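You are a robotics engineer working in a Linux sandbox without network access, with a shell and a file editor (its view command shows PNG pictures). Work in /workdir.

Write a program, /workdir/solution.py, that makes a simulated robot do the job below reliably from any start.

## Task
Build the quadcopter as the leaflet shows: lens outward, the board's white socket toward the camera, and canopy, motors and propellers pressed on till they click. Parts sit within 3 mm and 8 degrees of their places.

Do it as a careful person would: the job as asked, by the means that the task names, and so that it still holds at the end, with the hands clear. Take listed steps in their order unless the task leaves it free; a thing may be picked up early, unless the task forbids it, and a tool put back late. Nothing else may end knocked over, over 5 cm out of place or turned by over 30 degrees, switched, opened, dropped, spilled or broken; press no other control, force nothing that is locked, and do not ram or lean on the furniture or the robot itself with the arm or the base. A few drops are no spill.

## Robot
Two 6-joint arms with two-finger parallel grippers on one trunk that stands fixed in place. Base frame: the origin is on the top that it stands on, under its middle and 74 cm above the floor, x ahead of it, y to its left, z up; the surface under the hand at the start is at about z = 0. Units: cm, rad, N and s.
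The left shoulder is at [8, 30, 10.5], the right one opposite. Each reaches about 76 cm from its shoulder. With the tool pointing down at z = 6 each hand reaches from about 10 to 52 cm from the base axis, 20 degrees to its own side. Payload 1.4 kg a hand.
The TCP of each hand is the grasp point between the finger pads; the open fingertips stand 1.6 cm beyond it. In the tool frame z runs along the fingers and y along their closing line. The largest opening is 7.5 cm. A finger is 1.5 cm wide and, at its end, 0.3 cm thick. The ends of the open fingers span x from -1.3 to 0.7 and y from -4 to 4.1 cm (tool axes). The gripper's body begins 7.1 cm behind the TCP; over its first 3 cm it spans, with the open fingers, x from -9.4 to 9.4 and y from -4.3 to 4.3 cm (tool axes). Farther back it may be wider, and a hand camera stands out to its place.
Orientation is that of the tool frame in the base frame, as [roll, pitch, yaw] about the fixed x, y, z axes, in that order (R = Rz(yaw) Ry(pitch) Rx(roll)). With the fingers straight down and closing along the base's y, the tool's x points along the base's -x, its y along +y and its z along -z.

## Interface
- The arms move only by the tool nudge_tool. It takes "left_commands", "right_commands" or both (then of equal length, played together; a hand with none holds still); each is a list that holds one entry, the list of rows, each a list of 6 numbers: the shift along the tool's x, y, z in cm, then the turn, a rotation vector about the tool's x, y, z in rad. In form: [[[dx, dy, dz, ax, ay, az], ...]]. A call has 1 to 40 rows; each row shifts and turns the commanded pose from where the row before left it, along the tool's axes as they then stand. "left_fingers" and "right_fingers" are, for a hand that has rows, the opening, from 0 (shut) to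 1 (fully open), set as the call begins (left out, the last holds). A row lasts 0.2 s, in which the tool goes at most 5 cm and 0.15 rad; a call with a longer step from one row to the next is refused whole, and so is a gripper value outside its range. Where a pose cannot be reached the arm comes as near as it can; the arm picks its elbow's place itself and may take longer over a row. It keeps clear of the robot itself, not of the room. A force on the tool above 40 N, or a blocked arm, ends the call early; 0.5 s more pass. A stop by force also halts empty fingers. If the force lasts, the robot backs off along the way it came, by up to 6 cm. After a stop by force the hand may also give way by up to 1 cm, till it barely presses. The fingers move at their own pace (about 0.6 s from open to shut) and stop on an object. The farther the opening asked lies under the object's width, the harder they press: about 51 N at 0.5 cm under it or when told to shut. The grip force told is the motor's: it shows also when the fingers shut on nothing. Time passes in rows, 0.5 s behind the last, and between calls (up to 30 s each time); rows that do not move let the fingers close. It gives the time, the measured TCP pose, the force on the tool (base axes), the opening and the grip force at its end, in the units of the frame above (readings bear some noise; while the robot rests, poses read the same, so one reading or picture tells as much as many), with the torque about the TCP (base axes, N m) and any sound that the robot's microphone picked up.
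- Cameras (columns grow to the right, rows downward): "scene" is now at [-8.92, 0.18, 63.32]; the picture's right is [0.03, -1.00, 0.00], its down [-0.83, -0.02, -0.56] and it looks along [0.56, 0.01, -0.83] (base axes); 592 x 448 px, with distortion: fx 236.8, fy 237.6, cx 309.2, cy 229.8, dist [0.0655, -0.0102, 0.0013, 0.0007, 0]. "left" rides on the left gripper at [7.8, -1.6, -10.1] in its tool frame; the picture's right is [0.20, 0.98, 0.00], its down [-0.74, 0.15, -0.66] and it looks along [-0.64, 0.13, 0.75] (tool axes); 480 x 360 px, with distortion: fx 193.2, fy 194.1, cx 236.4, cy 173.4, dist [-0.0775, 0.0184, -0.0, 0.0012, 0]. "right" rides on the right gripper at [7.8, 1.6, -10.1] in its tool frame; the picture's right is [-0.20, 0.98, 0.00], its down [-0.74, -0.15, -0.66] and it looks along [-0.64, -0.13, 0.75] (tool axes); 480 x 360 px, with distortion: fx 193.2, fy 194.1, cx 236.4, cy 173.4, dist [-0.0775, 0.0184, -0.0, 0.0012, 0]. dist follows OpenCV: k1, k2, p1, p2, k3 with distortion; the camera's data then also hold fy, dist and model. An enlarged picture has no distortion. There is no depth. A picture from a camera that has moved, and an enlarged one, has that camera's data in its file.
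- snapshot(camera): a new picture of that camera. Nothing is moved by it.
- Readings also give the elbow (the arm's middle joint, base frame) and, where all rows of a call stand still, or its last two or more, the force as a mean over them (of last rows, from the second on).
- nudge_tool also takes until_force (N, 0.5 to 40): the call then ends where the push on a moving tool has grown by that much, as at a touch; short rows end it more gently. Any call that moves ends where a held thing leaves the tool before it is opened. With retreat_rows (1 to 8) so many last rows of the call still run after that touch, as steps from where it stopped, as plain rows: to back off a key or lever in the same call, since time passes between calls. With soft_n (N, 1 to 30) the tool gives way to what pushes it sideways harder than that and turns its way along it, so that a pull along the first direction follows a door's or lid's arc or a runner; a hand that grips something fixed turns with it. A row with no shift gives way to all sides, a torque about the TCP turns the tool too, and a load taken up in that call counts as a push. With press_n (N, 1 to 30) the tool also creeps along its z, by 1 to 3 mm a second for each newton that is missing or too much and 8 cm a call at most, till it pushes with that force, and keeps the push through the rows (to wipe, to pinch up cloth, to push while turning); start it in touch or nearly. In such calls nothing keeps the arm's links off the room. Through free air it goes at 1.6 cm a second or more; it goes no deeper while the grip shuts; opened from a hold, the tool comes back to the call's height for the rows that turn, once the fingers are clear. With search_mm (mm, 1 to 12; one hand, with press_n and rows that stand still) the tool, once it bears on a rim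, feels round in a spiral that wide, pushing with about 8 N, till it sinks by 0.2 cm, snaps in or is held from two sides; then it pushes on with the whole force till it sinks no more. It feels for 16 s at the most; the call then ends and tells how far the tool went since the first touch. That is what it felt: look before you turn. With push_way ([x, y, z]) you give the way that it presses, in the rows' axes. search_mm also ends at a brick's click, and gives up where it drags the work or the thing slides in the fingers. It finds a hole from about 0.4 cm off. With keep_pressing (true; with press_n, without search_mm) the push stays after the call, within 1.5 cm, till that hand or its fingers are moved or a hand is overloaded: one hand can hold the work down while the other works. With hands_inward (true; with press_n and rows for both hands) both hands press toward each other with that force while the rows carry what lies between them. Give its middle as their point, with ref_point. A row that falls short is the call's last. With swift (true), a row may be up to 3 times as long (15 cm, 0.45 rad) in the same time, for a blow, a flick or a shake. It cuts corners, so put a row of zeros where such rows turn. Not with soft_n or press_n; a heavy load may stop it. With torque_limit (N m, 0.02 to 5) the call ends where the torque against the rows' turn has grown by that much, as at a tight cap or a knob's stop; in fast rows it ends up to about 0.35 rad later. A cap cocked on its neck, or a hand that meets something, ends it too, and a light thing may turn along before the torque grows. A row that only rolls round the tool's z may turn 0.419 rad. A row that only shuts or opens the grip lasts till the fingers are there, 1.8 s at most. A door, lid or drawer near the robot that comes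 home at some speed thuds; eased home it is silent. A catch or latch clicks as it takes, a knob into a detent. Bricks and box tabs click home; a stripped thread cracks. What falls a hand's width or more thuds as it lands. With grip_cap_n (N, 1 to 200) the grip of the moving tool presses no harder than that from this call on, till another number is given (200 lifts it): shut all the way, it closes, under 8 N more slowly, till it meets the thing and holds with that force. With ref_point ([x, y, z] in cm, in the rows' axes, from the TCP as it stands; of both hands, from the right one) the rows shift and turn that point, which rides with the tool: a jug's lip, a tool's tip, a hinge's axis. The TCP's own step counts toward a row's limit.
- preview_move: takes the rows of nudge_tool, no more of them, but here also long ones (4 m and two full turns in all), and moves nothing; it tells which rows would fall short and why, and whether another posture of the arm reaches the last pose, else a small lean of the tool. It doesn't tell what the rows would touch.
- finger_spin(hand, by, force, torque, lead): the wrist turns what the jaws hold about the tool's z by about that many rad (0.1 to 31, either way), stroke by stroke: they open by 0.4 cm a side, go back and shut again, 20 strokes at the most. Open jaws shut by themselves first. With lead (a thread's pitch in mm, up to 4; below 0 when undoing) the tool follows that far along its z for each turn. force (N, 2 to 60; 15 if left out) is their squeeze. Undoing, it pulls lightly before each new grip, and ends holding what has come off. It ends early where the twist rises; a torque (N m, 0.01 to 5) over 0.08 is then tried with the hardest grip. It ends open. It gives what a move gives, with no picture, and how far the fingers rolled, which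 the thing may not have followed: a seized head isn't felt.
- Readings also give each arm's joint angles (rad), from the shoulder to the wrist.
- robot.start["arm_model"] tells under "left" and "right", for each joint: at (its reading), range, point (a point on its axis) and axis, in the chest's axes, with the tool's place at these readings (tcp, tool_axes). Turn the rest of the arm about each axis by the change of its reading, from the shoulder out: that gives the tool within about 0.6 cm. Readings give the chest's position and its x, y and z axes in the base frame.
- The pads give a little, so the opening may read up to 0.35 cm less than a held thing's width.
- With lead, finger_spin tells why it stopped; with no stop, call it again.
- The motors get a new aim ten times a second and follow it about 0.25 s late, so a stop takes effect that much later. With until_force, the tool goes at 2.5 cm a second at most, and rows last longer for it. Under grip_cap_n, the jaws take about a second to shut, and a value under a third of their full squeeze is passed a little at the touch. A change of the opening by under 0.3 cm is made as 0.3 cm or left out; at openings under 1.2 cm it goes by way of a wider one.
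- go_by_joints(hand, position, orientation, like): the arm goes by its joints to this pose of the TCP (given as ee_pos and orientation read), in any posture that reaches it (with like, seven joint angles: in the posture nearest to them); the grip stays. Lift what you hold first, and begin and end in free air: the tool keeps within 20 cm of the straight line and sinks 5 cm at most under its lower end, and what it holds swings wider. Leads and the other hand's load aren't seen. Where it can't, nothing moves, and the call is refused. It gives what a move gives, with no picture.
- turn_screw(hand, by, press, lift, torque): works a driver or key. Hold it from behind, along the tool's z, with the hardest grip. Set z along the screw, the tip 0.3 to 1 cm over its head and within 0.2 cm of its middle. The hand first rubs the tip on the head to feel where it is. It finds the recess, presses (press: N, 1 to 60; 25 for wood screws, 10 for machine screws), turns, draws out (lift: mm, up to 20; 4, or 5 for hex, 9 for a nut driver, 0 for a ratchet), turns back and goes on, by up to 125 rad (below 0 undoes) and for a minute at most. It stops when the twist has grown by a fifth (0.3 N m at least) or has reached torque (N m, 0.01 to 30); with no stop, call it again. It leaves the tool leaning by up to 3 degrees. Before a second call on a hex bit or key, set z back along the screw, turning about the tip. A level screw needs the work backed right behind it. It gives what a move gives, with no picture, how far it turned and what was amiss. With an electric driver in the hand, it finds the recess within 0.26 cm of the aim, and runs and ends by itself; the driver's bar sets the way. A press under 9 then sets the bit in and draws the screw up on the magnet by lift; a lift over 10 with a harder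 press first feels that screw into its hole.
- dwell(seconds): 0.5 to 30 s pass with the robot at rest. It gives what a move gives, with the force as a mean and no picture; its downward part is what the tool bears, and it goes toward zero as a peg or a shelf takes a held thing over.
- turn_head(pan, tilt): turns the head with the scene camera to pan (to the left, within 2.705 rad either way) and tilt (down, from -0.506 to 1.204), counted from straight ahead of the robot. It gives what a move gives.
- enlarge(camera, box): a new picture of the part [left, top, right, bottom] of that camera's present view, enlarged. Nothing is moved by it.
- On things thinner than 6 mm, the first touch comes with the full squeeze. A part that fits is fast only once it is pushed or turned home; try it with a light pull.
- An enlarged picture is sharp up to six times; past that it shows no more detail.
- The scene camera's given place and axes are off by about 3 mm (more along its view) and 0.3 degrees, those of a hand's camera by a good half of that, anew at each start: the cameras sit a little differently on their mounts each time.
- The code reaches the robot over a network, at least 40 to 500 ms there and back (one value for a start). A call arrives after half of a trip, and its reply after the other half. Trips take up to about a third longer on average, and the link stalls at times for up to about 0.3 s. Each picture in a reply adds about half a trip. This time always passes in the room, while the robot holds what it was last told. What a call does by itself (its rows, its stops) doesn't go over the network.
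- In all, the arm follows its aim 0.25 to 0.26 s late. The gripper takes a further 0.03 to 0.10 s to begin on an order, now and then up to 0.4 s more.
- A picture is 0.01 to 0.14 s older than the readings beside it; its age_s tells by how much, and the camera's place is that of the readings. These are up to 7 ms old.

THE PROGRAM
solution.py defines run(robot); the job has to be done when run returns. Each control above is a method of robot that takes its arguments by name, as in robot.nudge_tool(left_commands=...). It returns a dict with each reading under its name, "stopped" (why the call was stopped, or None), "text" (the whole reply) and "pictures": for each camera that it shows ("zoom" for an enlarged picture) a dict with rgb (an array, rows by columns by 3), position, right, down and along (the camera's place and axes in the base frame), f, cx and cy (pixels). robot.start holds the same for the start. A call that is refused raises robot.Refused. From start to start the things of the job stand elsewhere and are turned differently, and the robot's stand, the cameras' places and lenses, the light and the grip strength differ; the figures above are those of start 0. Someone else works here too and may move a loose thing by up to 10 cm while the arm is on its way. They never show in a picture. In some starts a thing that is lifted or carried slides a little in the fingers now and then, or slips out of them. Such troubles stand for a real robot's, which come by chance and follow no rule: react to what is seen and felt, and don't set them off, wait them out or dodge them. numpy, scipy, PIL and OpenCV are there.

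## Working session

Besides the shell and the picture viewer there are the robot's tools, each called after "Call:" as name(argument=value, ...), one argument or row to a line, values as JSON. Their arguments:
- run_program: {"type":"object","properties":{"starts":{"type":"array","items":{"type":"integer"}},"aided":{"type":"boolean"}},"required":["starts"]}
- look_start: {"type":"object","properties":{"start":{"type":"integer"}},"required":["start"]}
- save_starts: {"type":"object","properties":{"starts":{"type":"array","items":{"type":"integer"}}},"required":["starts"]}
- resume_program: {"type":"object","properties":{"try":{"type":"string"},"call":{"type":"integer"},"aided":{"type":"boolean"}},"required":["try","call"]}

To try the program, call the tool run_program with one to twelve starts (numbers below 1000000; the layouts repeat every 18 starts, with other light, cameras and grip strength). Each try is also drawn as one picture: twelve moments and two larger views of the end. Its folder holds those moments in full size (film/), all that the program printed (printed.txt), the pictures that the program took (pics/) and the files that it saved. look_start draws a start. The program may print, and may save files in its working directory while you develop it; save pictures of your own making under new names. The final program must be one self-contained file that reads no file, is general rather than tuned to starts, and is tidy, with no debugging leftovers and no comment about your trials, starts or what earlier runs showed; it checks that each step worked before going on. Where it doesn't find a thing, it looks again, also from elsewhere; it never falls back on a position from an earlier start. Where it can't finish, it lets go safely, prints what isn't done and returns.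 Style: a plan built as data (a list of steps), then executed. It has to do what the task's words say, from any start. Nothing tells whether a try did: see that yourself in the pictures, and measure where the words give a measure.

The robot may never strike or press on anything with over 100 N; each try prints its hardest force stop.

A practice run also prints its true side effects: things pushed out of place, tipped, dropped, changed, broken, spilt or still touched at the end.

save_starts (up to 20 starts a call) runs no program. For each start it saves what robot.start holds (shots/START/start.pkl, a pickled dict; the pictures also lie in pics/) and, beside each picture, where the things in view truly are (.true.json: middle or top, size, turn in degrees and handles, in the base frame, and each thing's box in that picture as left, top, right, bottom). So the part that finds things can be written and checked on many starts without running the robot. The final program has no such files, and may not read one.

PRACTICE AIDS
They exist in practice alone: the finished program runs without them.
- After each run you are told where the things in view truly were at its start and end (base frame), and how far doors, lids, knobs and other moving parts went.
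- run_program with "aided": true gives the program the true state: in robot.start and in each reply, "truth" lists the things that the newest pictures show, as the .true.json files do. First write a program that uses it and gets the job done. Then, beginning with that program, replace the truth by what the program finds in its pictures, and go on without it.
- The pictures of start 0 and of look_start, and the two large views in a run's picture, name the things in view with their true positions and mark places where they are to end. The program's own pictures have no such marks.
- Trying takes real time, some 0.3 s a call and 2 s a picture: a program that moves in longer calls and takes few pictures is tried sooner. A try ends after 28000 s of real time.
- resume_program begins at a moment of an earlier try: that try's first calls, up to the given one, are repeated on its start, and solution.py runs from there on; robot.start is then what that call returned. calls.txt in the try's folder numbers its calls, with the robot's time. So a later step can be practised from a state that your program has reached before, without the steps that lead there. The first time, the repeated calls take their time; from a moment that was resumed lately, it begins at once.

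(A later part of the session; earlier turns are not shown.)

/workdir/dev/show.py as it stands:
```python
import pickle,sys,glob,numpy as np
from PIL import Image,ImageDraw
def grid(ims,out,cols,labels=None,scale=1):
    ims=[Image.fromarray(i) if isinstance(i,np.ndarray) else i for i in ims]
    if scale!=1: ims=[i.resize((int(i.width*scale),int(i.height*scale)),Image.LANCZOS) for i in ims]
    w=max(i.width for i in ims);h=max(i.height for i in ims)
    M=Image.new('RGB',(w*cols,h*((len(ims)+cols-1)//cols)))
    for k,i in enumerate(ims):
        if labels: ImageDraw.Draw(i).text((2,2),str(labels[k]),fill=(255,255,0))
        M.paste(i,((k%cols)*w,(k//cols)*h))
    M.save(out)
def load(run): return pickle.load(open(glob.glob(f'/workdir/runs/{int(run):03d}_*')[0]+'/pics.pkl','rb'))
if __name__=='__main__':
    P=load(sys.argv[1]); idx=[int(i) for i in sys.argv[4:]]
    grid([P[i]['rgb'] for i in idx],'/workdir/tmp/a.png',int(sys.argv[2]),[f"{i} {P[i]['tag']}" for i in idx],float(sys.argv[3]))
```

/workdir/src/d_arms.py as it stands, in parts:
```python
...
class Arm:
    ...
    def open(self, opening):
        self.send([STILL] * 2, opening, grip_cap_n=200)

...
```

Call:
run_program(
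  starts=[22,23,24,25,26,27,28,29,30,31],
  aided=true,
)

```text
start 22: the program ran to its end; ended at 6 s after 17 calls; force stops 0; side effects: none; picture: runs/018_start22/film.png
truly, at the start (base frame, cm): quadcopter frame middle [18.0, -9.3, 2.0], turned 98.0 degrees; flight battery middle [40.2, 20.0, 0.8], turned -148.0 degrees; flight board middle [37.7, 8.6, 1.9], turned -61.0 degrees; flight camera middle [28.3, 4.4, 1.2], turned -114.0 degrees; quadcopter motor middle [11.0, 2.6, 0.9], turned -41.0 degrees; quadcopter motor middle [45.1, 10.7, 0.9], turned -150.0 degrees; quadcopter motor middle [21.8, 5.9, 0.9], turned 174.0 degrees; quadcopter motor middle [35.3, -0.2, 0.9], turned 175.0 degrees; blue propeller middle [44.5, -15.4, 0.6], turned 122.0 degrees; orange propeller middle [31.9, -13.0, 0.6], turned -85.0 degrees; blue propeller middle [49.8, -43.1, 0.6], turned -14.0 degrees; white canopy middle [40.7, -29.2, 1.3], turned -64.0 degrees; propeller board middle [23.1, -34.1, 0.8], turned -64.0 degrees; board rest middle [37.7, 8.6, 0.7], turned -61.0 degrees; quadcopter leaflet middle [60.9, -10.0, 13.3], turned -90.0 degrees; scrap tray middle [18.8, 56.5, 1.1], turned -90.0 degrees
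truly, at the end (base frame, cm): quadcopter frame middle [18.0, -9.3, 2.0], turned 98.0 degrees; flight battery middle [40.2, 20.0, 0.8], turned -148.0 degrees; flight board middle [37.7, 8.6, 1.9], turned -61.0 degrees; flight camera middle [28.3, 4.4, 1.2], turned -114.0 degrees; quadcopter motor middle [11.0, 2.6, 0.9], turned -41.0 degrees; quadcopter motor middle [45.1, 10.7, 0.9], turned -150.0 degrees; quadcopter motor middle [21.8, 5.9, 0.9], turned 174.0 degrees; quadcopter motor middle [35.3, -0.2, 0.9], turned 175.0 degrees; orange propeller middle [22.9, -47.8, 0.8], turned -9.0 degrees; blue propeller middle [44.5, -15.4, 0.6], turned 122.0 degrees; orange propeller middle [31.9, -13.0, 0.6], turned -85.0 degrees; blue propeller middle [49.8, -43.1, 0.6], turned -14.0 degrees; white canopy middle [40.7, -29.2, 1.3], turned -64.0 degrees; propeller board middle [23.1, -34.1, 0.8], turned -64.0 degrees; board rest middle [37.7, 8.6, 0.7], turned -61.0 degrees; scrap tray middle [18.8, 56.5, 1.1], turned -90.0 degrees
[4 3] 17.950823068618774

start 23: the program ran to its end; ended at 11 s after 17 calls; force stops 0; side effects: none; picture: runs/018_start23/film.png
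truly, at the start (base frame, cm): quadcopter frame middle [27.8, 1.4, 2.0], turned 99.0 degrees; flight battery middle [43.3, 25.0, 0.8], turned -83.0 degrees; flight board middle [44.4, 16.3, 1.9], turned -97.0 degrees; flight camera middle [44.9, 7.9, 1.2], turned 23.0 degrees; quadcopter motor middle [41.7, -7.0, 0.9], turned 3.0 degrees; quadcopter motor middle [51.4, 34.0, 0.9], turned 148.0 degrees; quadcopter motor middle [23.0, 14.4, 0.9], turned -145.0 degrees; quadcopter motor middle [31.7, 20.4, 0.9], turned 2.0 degrees; orange propeller middle [39.1, 1.3, 0.6], turned 89.0 degrees; blue propeller middle [20.2, -13.7, 0.6], turned -178.0 degrees; orange propeller middle [41.3, -18.1, 1.5], turned 105.0 degrees; blue propeller middle [16.2, -21.3, 0.6], turned -41.0 degrees; white canopy middle [45.7, 0.4, 1.3], turned 71.0 degrees; propeller board middle [40.7, -26.5, 0.8], turned -75.0 degrees; board rest middle [44.4, 16.3, 0.7], turned -97.0 degrees; quadcopter leaflet middle [60.9, 0.0, 13.3], turned -90.0 degrees
truly, at the end (base frame, cm): quadcopter frame middle [27.8, 1.4, 2.0], turned 99.0 degrees; flight battery middle [43.3, 25.0, 0.8], turned -83.0 degrees; flight board middle [44.4, 16.3, 1.9], turned -97.0 degrees; flight camera middle [44.9, 7.9, 1.2], turned 23.0 degrees; quadcopter motor middle [41.7, -7.0, 0.9], turned 3.0 degrees; quadcopter motor middle [51.4, 34.0, 0.9], turned 148.0 degrees; quadcopter motor middle [23.0, 14.4, 0.9], turned -145.0 degrees; quadcopter motor middle [31.7, 20.4, 0.9], turned 2.0 degrees; orange propeller middle [39.1, 1.3, 0.6], turned 89.0 degrees; blue propeller middle [20.2, -13.7, 0.6], turned -178.0 degrees; orange propeller middle [41.3, -18.1, 1.5], turned 105.0 degrees; blue propeller middle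 [16.2, -21.3, 0.6], turned -41.0 degrees; white canopy middle [45.7, 0.4, 1.3], turned 71.0 degrees; propeller board middle [40.7, -26.5, 0.8], turned -75.0 degrees; board rest middle [44.4, 16.3, 0.7], turned -97.0 degrees
[4 3] 22.92214059829712

start 24: the program ran to its end; ended at 8 s after 17 calls; force stops 0; side effects: none; picture: runs/018_start24/film.png
truly, at the start (base frame, cm): quadcopter frame middle [26.7, -2.4, 2.0], turned -93.0 degrees; flight battery middle [33.3, 20.3, 0.8], turned 169.0 degrees; flight board middle [40.2, 23.3, 1.9], turned -96.0 degrees; flight camera middle [30.9, 35.2, 1.2], turned -56.0 degrees; quadcopter motor middle [30.9, 26.2, 0.9], turned 24.0 degrees; quadcopter motor middle [22.4, 19.1, 0.9], turned 49.0 degrees; quadcopter motor middle [15.7, 10.2, 0.9], turned 93.0 degrees; quadcopter motor middle [50.3, 24.1, 0.9], turned -45.0 degrees; orange propeller middle [43.3, 7.5, 0.6], turned -113.0 degrees; blue propeller middle [53.7, -30.2, 0.6], turned 43.0 degrees; orange propeller middle [15.4, -22.7, 0.6], turned 173.0 degrees; blue propeller middle [41.9, -6.0, 0.6], turned -180.0 degrees; white canopy middle [23.2, -35.6, 1.3], turned 14.0 degrees; board rest middle [40.2, 23.3, 0.7], turned -96.0 degrees; propeller board middle [34.8, -24.5, 0.8], turned -90.0 degrees; quadcopter leaflet middle [60.4, -0.6, 13.3], turned -93.0 degrees
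truly, at the end (base frame, cm): quadcopter frame middle [26.7, -2.4, 2.0], turned -93.0 degrees; flight battery middle [33.3, 20.3, 0.8], turned 169.0 degrees; flight board middle [40.2, 23.3, 1.9], turned -96.0 degrees; flight camera middle [30.9, 35.2, 1.2], turned -56.0 degrees; quadcopter motor middle [30.9, 26.2, 0.9], turned 24.0 degrees; quadcopter motor middle [22.4, 19.1, 0.9], turned 49.0 degrees; quadcopter motor middle [15.7, 10.2, 0.9], turned 93.0 degrees; quadcopter motor middle [50.3, 24.1, 0.9], turned -45.0 degrees; orange propeller middle [43.3, 7.5, 0.6], turned -113.0 degrees; blue propeller middle [53.7, -30.2, 0.6], turned 43.0 degrees; orange propeller middle [15.4, -22.7, 0.6], turned 173.0 degrees; blue propeller middle [41.9, -6.0, 0.6], turned -180.0 degrees; white canopy middle [23.2, -35.6, 1.3], turned 14.0 degrees; propeller board middle [34.8, -24.5, 0.8], turned -90.0 degrees; board rest middle [40.2, 23.3, 0.7], turned -96.0 degrees
[4 3] 26.809072732925415

start 25: the program ran to its end; ended at 9 s after 17 calls; force stops 0; side effects: none; picture: runs/018_start25/film.png
truly, at the start (base frame, cm): quadcopter frame middle [14.3, -0.1, 2.0], turned -82.0 degrees; flight battery middle [39.7, 6.5, 0.8], turned 44.0 degrees; flight board middle [30.8, 5.0, 1.9], turned -96.0 degrees; flight camera middle [25.4, 38.1, 1.2], turned 39.0 degrees; quadcopter motor middle [41.4, 16.9, 0.9], turned 89.0 degrees; quadcopter motor middle [21.2, 13.7, 0.9], turned -65.0 degrees; quadcopter motor middle [48.1, 27.9, 0.9], turned -92.0 degrees; quadcopter motor middle [14.7, 19.9, 0.9], turned 101.0 degrees; orange propeller middle [28.8, 17.8, 0.6], turned 37.0 degrees; blue propeller middle [22.9, -36.0, 0.6], turned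 -14.0 degrees; orange propeller middle [30.1, -26.8, 1.5], turned 15.0 degrees; blue propeller middle [21.1, -14.3, 0.6], turned -106.0 degrees; white canopy middle [45.9, -1.2, 1.3], turned -81.0 degrees; propeller board middle [34.8, -24.5, 0.8], turned -90.0 degrees; board rest middle [30.8, 5.0, 0.7], turned -96.0 degrees; quadcopter leaflet middle [61.5, 1.8, 13.3], turned -91.0 degrees
truly, at the end (base frame, cm): quadcopter frame middle [14.3, -0.1, 2.0], turned -82.0 degrees; flight battery middle [39.7, 6.5, 0.8], turned 44.0 degrees; flight board middle [30.8, 5.0, 1.9], turned -96.0 degrees; flight camera middle [25.4, 38.1, 1.2], turned 39.0 degrees; quadcopter motor middle [41.4, 16.9, 0.9], turned 89.0 degrees; quadcopter motor middle [21.2, 13.7, 0.9], turned -65.0 degrees; quadcopter motor middle [48.1, 27.9, 0.9], turned -92.0 degrees; quadcopter motor middle [14.7, 19.9, 0.9], turned 101.0 degrees; orange propeller middle [28.8, 17.8, 0.6], turned 37.0 degrees; blue propeller middle [22.9, -36.0, 0.6], turned -14.0 degrees; orange propeller middle [30.1, -26.8, 1.5], turned 15.0 degrees; blue propeller middle [21.1, -14.3, 0.6], turned -106.0 degrees; white canopy middle [45.9, -1.2, 1.3], turned -81.0 degrees; propeller board middle [34.8, -24.5, 0.8], turned -90.0 degrees; board rest middle [30.8, 5.0, 0.7], turned -96.0 degrees
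[4 3] 30.81608009338379

start 26: the program ran to its end; ended at 8 s after 17 calls; force stops 0; side effects: none; picture: runs/018_start26/film.png
truly, at the start (base frame, cm): quadcopter frame middle [40.7, -3.1, 2.0], turned -79.0 degrees; flight battery middle [19.3, 17.4, 0.8], turned -58.0 degrees; flight board middle [35.7, 11.2, 1.9], turned -102.0 degrees; flight camera middle [28.7, 27.2, 1.2], turned 121.0 degrees; quadcopter motor middle [23.2, 32.4, 0.9], turned 47.0 degrees; quadcopter motor middle [49.5, 21.9, 0.9], turned -134.0 degrees; quadcopter motor middle [26.4, 2.0, 0.9], turned 41.0 degrees; quadcopter motor middle [23.2, -5.4, 0.9], turned 11.0 degrees; orange propeller middle [49.3, -34.9, 0.6], turned 135.0 degrees; blue propeller middle [18.9, 8.0, 0.6], turned -54.0 degrees; orange propeller middle [13.9, -7.4, 0.6], turned 25.0 degrees; blue propeller middle [29.2, -38.9, 0.6], turned 139.0 degrees; white canopy middle [45.4, -23.9, 1.3], turned -27.0 degrees; propeller board middle [34.8, -24.5, 0.8], turned -90.0 degrees; board rest middle [35.7, 11.2, 0.7], turned -102.0 degrees; quadcopter leaflet middle [61.1, -3.1, 13.3], turned -90.0 degrees
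truly, at the end (base frame, cm): quadcopter frame middle [40.7, -3.1, 2.0], turned -79.0 degrees; flight battery middle [19.3, 17.4, 0.8], turned -58.0 degrees; flight board middle [35.7, 11.2, 1.9], turned -102.0 degrees; flight camera middle [28.7, 27.2, 1.2], turned 121.0 degrees; quadcopter motor middle [23.2, 32.4, 0.9], turned 47.0 degrees; quadcopter motor middle [49.5, 21.9, 0.9], turned -134.0 degrees; quadcopter motor middle [26.4, 2.0, 0.9], turned 41.0 degrees; quadcopter motor middle [23.2, -5.4, 0.9], turned 11.0 degrees; orange propeller middle [49.3, -34.9, 0.6], turned 135.0 degrees; blue propeller middle [18.9, 8.0, 0.6], turned -54.0 degrees; orange propeller middle [13.9, -7.4, 0.6], turned 25.0 degrees; blue propeller middle [29.2, -38.9, 0.6], turned 139.0 degrees; white canopy middle [45.4, -23.9, 1.3], turned -27.0 degrees; propeller board middle [34.8, -24.5, 0.8], turned -90.0 degrees; board rest middle [35.7, 11.2, 0.7], turned -102.0 degrees
[4 3] 27.99641728401184

start 27: the program ran to its end; ended at 5 s after 13 calls; force stops 0; side effects: none; picture: runs/018_start27/film.png
truly, at the start (base frame, cm): quadcopter frame middle [17.1, 1.7, 2.0], turned -93.0 degrees; flight battery middle [30.1, 33.4, 0.8], turned 117.0 degrees; flight board middle [35.1, 16.6, 1.9], turned -60.0 degrees; flight camera middle [40.3, 24.8, 1.2], turned 50.0 degrees; quadcopter motor middle [30.1, 2.3, 0.9], turned -177.0 degrees; quadcopter motor middle [17.5, 12.8, 0.9], turned -59.0 degrees; quadcopter motor middle [30.3, -4.0, 0.9], turned -124.0 degrees; quadcopter motor middle [5.8, 10.4, 0.9], turned -67.0 degrees; orange propeller middle [38.3, -28.0, 0.6], turned 141.0 degrees; blue propeller middle [-0.5, -19.6, 0.6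], turned -135.0 degrees; orange propeller middle [12.7, -21.7, 0.6], turned 91.0 degrees; blue propeller middle [24.4, -27.1, 1.5], turned 161.0 degrees; white canopy middle [35.4, -12.8, 1.3], turned -88.0 degrees; board rest middle [35.1, 16.6, 0.7], turned -60.0 degrees; propeller board middle [25.3, -25.6, 0.8], turned -88.0 degrees; quadcopter leaflet middle [50.9, 0.0, 13.3], turned -90.0 degrees
truly, at the end (base frame, cm): quadcopter frame middle [17.1, 1.7, 2.0], turned -93.0 degrees; flight battery middle [30.1, 33.4, 0.8], turned 117.0 degrees; flight board middle [35.1, 16.6, 1.9], turned -60.0 degrees; flight camera middle [40.3, 24.8, 1.2], turned 50.0 degrees; quadcopter motor middle [30.1, 2.3, 0.9], turned -177.0 degrees; quadcopter motor middle [17.5, 12.8, 0.9], turned -59.0 degrees; quadcopter motor middle [30.3, -4.0, 0.9], turned -124.0 degrees; quadcopter motor middle [5.8, 10.4, 0.9], turned -67.0 degrees; orange propeller middle [38.3, -28.0, 0.6], turned 141.0 degrees; blue propeller middle [-0.5, -19.6, 0.6], turned -135.0 degrees; orange propeller middle [12.7, -21.7, 0.6], turned 91.0 degrees; blue propeller middle [24.4, -27.1, 1.5], turned 161.0 degrees; white canopy middle [35.4, -12.8, 1.3], turned -88.0 degrees; propeller board middle [25.3, -25.6, 0.8], turned -88.0 degrees; board rest middle [35.1, 16.6, 0.7], turned -60.0 degrees
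[4 2] 17.652416467666626

start 28: the program ran to its end; ended at 6 s after 21 calls; force stops 0; side effects: none; picture: runs/018_start28/film.png
truly, at the start (base frame, cm): quadcopter frame middle [15.3, -3.4, 2.0], turned -1.0 degrees; flight battery middle [35.9, 28.8, 0.8], turned -34.0 degrees; flight board middle [40.1, 8.1, 1.9], turned -94.0 degrees; flight camera middle [34.4, -5.8, 1.2], turned -121.0 degrees; quadcopter motor middle [46.6, -23.6, 0.9], turned -145.0 degrees; quadcopter motor middle [29.3, -6.7, 0.9], turned 25.0 degrees; quadcopter motor middle [21.7, 9.2, 0.9], turned -98.0 degrees; quadcopter motor middle [44.3, -6.1, 0.9], turned 19.0 degrees; orange propeller middle [54.4, -35.7, 0.6], turned 20.0 degrees; blue propeller middle [14.5, -46.8, 0.6], turned 17.0 degrees; orange propeller middle [20.4, -18.4, 0.6], turned 171.0 degrees; blue propeller middle [44.1, -34.5, 0.6], turned -104.0 degrees; white canopy middle [40.9, -16.6, 1.3], turned 155.0 degrees; propeller board middle [34.8, -34.5, 0.8], turned -90.0 degrees; board rest middle [40.1, 8.1, 0.7], turned -94.0 degrees; quadcopter leaflet middle [61.5, -7.8, 13.3], turned -92.0 degrees
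truly, at the end (base frame, cm): quadcopter frame middle [15.3, -3.4, 2.0], turned -1.0 degrees; flight battery middle [35.9, 28.8, 0.8], turned -34.0 degrees; flight board middle [40.1, 8.1, 1.9], turned -94.0 degrees; flight camera middle [34.4, -5.8, 1.2], turned -121.0 degrees; quadcopter motor middle [46.6, -23.6, 0.9], turned -145.0 degrees; quadcopter motor middle [29.3, -6.7, 0.9], turned 25.0 degrees; quadcopter motor middle [21.7, 9.2, 0.9], turned -98.0 degrees; quadcopter motor middle [44.3, -6.1, 0.9], turned 19.0 degrees; orange propeller middle [54.4, -35.7, 0.6], turned 20.0 degrees; blue propeller middle [14.5, -46.8, 0.6], turned 17.0 degrees; orange propeller middle [20.4, -18.4, 0.6], turned 171.0 degrees; blue propeller middle [44.1, -34.5, 0.6], turned -104.0 degrees; white canopy middle [40.9, -16.6, 1.3], turned 155.0 degrees; propeller board middle [34.8, -34.5, 0.8], turned -90.0 degrees; board rest middle [40.1, 8.1, 0.7], turned -94.0 degrees; scrap tray middle [18.8, 56.5, 1.1], turned -90.0 degrees
[4 4] 31.25030016899109

start 29: the program ran to its end; ended at 8 s after 17 calls; force stops 0; side effects: none; picture: runs/018_start29/film.png
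truly, at the start (base frame, cm): quadcopter frame middle [16.7, 2.6, 2.0], turned 81.0 degrees; flight battery middle [27.6, 20.5, 0.8], turned 106.0 degrees; flight board middle [39.2, 24.1, 1.9], turned -99.0 degrees; flight camera middle [17.4, 15.6, 1.2], turned -130.0 degrees; quadcopter motor middle [24.9, 31.3, 0.9], turned 29.0 degrees; quadcopter motor middle [12.0, 16.6, 0.9], turned -60.0 degrees; quadcopter motor middle [41.9, 15.0, 0.9], turned 63.0 degrees; orange propeller middle [19.8, -11.8, 0.6], turned -112.0 degrees; blue propeller middle [43.4, -27.9, 0.6], turned 95.0 degrees; orange propeller middle [36.7, 2.6, 0.6], turned 142.0 degrees; blue propeller middle [24.1, -37.4, 0.6], turned 12.0 degrees; white canopy middle [12.4, -16.0, 1.3], turned -86.0 degrees; board rest middle [39.2, 24.1, 0.7], turned -99.0 degrees; propeller board middle [29.8, -19.5, 0.8], turned -90.0 degrees; quadcopter leaflet middle [55.9, 5.0, 13.3], turned -90.0 degrees
truly, at the end (base frame, cm): quadcopter frame middle [16.7, 2.6, 2.0], turned 81.0 degrees; flight battery middle [27.6, 20.5, 0.8], turned 106.0 degrees; flight board middle [39.2, 24.1, 1.9], turned -99.0 degrees; flight camera middle [17.4, 15.6, 1.2], turned -130.0 degrees; quadcopter motor middle [24.9, 31.3, 0.9], turned 29.0 degrees; quadcopter motor middle [12.0, 16.6, 0.9], turned -60.0 degrees; quadcopter motor middle [24.0, 43.9, 0.9], turned -50.0 degrees; quadcopter motor middle [41.9, 15.0, 0.9], turned 63.0 degrees; orange propeller middle [19.8, -11.8, 0.6], turned -112.0 degrees; blue propeller middle [43.4, -27.9, 0.6], turned 95.0 degrees; orange propeller middle [36.7, 2.6, 0.6], turned 142.0 degrees; blue propeller middle [24.1, -37.4, 0.6], turned 12.0 degrees; white canopy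 middle [12.4, -16.0, 1.3], turned -86.0 degrees; propeller board middle [29.8, -19.5, 0.8], turned -90.0 degrees; board rest middle [39.2, 24.1, 0.7], turned -99.0 degrees
[4 3] 25.686606407165527

start 30: the program ran to its end; ended at 5 s after 17 calls; force stops 0; side effects: none; picture: runs/018_start30/film.png
truly, at the start (base frame, cm): quadcopter frame middle [24.6, -3.2, 2.0], turned 97.0 degrees; flight battery middle [39.7, 27.2, 0.8], turned -6.0 degrees; flight board middle [33.9, 10.0, 1.9], turned -89.0 degrees; flight camera middle [23.8, 21.9, 1.2], turned 98.0 degrees; quadcopter motor middle [38.8, 16.8, 0.9], turned 175.0 degrees; quadcopter motor middle [32.5, 29.2, 0.9], turned -155.0 degrees; quadcopter motor middle [31.2, 22.3, 0.9], turned -36.0 degrees; quadcopter motor middle [31.4, 17.1, 0.9], turned -80.0 degrees; orange propeller middle [33.8, -36.0, 1.5], turned 13.0 degrees; blue propeller middle [18.7, -19.2, 0.6], turned 114.0 degrees; orange propeller middle [43.7, -7.5, 0.6], turned -28.0 degrees; blue propeller middle [45.2, 1.4, 0.6], turned 160.0 degrees; white canopy middle [53.4, -28.8, 1.3], turned 86.0 degrees; propeller board middle [33.0, -24.9, 0.8], turned -96.0 degrees; board rest middle [33.9, 10.0, 0.7], turned -89.0 degrees; quadcopter leaflet middle [62.2, 0.8, 13.3], turned -90.0 degrees
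truly, at the end (base frame, cm): quadcopter frame middle [24.6, -3.2, 2.0], turned 97.0 degrees; flight battery middle [39.7, 27.2, 0.8], turned -6.0 degrees; flight board middle [33.9, 10.0, 1.9], turned -89.0 degrees; flight camera middle [23.8, 21.9, 1.2], turned 98.0 degrees; quadcopter motor middle [38.8, 16.8, 0.9], turned 175.0 degrees; quadcopter motor middle [32.5, 29.2, 0.9], turned -155.0 degrees; quadcopter motor middle [31.2, 22.3, 0.9], turned -36.0 degrees; quadcopter motor middle [31.4, 17.1, 0.9], turned -80.0 degrees; orange propeller middle [33.8, -36.0, 1.5], turned 13.0 degrees; blue propeller middle [18.7, -19.2, 0.6], turned 114.0 degrees; orange propeller middle [43.7, -7.5, 0.6], turned -28.0 degrees; blue propeller middle [45.2, 1.4, 0.6], turned 160.0 degrees; white canopy middle [53.4, -28.8, 1.3], turned 86.0 degrees; propeller board middle [33.0, -24.9, 0.8], turned -96.0 degrees; board rest middle [33.9, 10.0, 0.7], turned -89.0 degrees
[4 3] 23.79701018333435

start 31: the program ran to its end; ended at 8 s after 17 calls; force stops 0; side effects: none; picture: runs/018_start31/film.png
truly, at the start (base frame, cm): quadcopter frame middle [33.0, 14.2, 2.0], turned -93.0 degrees; flight battery middle [20.9, 36.8, 0.8], turned -150.0 degrees; flight board middle [37.4, 32.6, 1.9], turned -99.0 degrees; flight camera middle [47.5, 11.1, 1.2], turned -43.0 degrees; quadcopter motor middle [12.5, 11.1, 0.9], turned 112.0 degrees; quadcopter motor middle [18.5, 26.1, 0.9], turned 120.0 degrees; quadcopter motor middle [45.1, 27.7, 0.9], turned 116.0 degrees; quadcopter motor middle [47.4, 0.0, 0.9], turned 4.0 degrees; orange propeller middle [31.8, -12.6, 1.5], turned -69.0 degrees; blue propeller middle [24.8, -16.0, 0.6],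 turned -3.0 degrees; orange propeller middle [21.0, 1.5, 0.6], turned 73.0 degrees; blue propeller middle [51.9, -18.8, 0.6], turned 78.0 degrees; white canopy middle [44.5, -7.7, 1.3], turned -99.0 degrees; board rest middle [37.4, 32.6, 0.7], turned -99.0 degrees; propeller board middle [32.7, -11.6, 0.8], turned -84.0 degrees; quadcopter leaflet middle [61.4, 12.4, 13.3], turned -90.0 degrees
truly, at the end (base frame, cm): quadcopter frame middle [33.0, 14.2, 2.0], turned -93.0 degrees; flight battery middle [20.9, 36.8, 0.8], turned -150.0 degrees; flight board middle [37.4, 32.6, 1.9], turned -99.0 degrees; flight camera middle [47.5, 11.1, 1.2], turned -43.0 degrees; quadcopter motor middle [12.5, 11.1, 0.9], turned 112.0 degrees; quadcopter motor middle [18.5, 26.1, 0.9], turned 120.0 degrees; quadcopter motor middle [45.1, 27.7, 0.9], turned 116.0 degrees; quadcopter motor middle [47.4, 0.0, 0.9], turned 4.0 degrees; orange propeller middle [31.8, -12.6, 1.5], turned -69.0 degrees; blue propeller middle [24.8, -16.0, 0.6], turned -3.0 degrees; orange propeller middle [21.0, 1.5, 0.6], turned 73.0 degrees; blue propeller middle [51.9, -18.8, 0.6], turned 78.0 degrees; white canopy middle [44.5, -7.7, 1.3], turned -99.0 degrees; board rest middle [37.4, 32.6, 0.7], turned -99.0 degrees; propeller board middle [32.7, -11.6, 0.8], turned -84.0 degrees
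[4 3] 29.01757550239563
```

```bash
cd /workdir; cat > tmp/s1.py <<'E'
import sys; sys.path.insert(0,'/workdir/dev')
from devtools import *
F=sorted(glob.glob('runs/01[78]_*/survey.pkl'))
d=pickle.load(open(F[0],'rb'))
for t in d['tiles'][:3]: print(t['box'],t['rgb'].shape,t['f'],t['cx'],t['cy'],t['along'],t['rgb'].mean())
print(d['scene']['along'],d['scene']['f'])
def mosaic(tiles):
    f=tiles[0]['f']; lo=np.min([-np.array([t['cx'],t['cy']])*f/t['f'] for t in tiles],0); hi=np.max([(np.array(t['rgb'].shape[1::-1])-[t['cx'],t['cy']])*f/t['f'] for t in tiles],0)
    size=tuple((hi-lo).astype(int)); im=np.zeros((size[1],size[0],3),'u1')
    for t in tiles:
        s=f/t['f']; M=np.array([[s,0,-(t['cx']-.5)*s-lo[0]-.5],[0,s,-(t['cy']-.5)*s-lo[1]-.5]])
        cv2.warpAffine(t['rgb'],M,size,im,cv2.INTER_LINEAR,cv2.BORDER_TRANSPARENT)
    return im
ims=[mosaic(pickle.load(open(f,'rb'))['tiles']) for f in (F[0],F[4])]
print(ims[0].shape)
grid(ims,'tmp/a.png',1,None,0.75)
E
python3 tmp/s1.py
```

```text
[68, 140, 216, 252] (450, 592, 3) 1086.4 956.3 360.7 [ 0.504  0.04  -0.863] 88.50207332332333
[190, 140, 338, 252] (450, 592, 3) 1074.9 475.9 360.2 [ 0.504  0.04  -0.863] 97.66874749749749
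[312, 140, 460, 252] (450, 592, 3) 1079.4 -9.4 360.7 [ 0.504  0.04  -0.863] 100.69303428428428
[ 0.504  0.04  -0.863] 266.0
(1001, 2028, 3)
```

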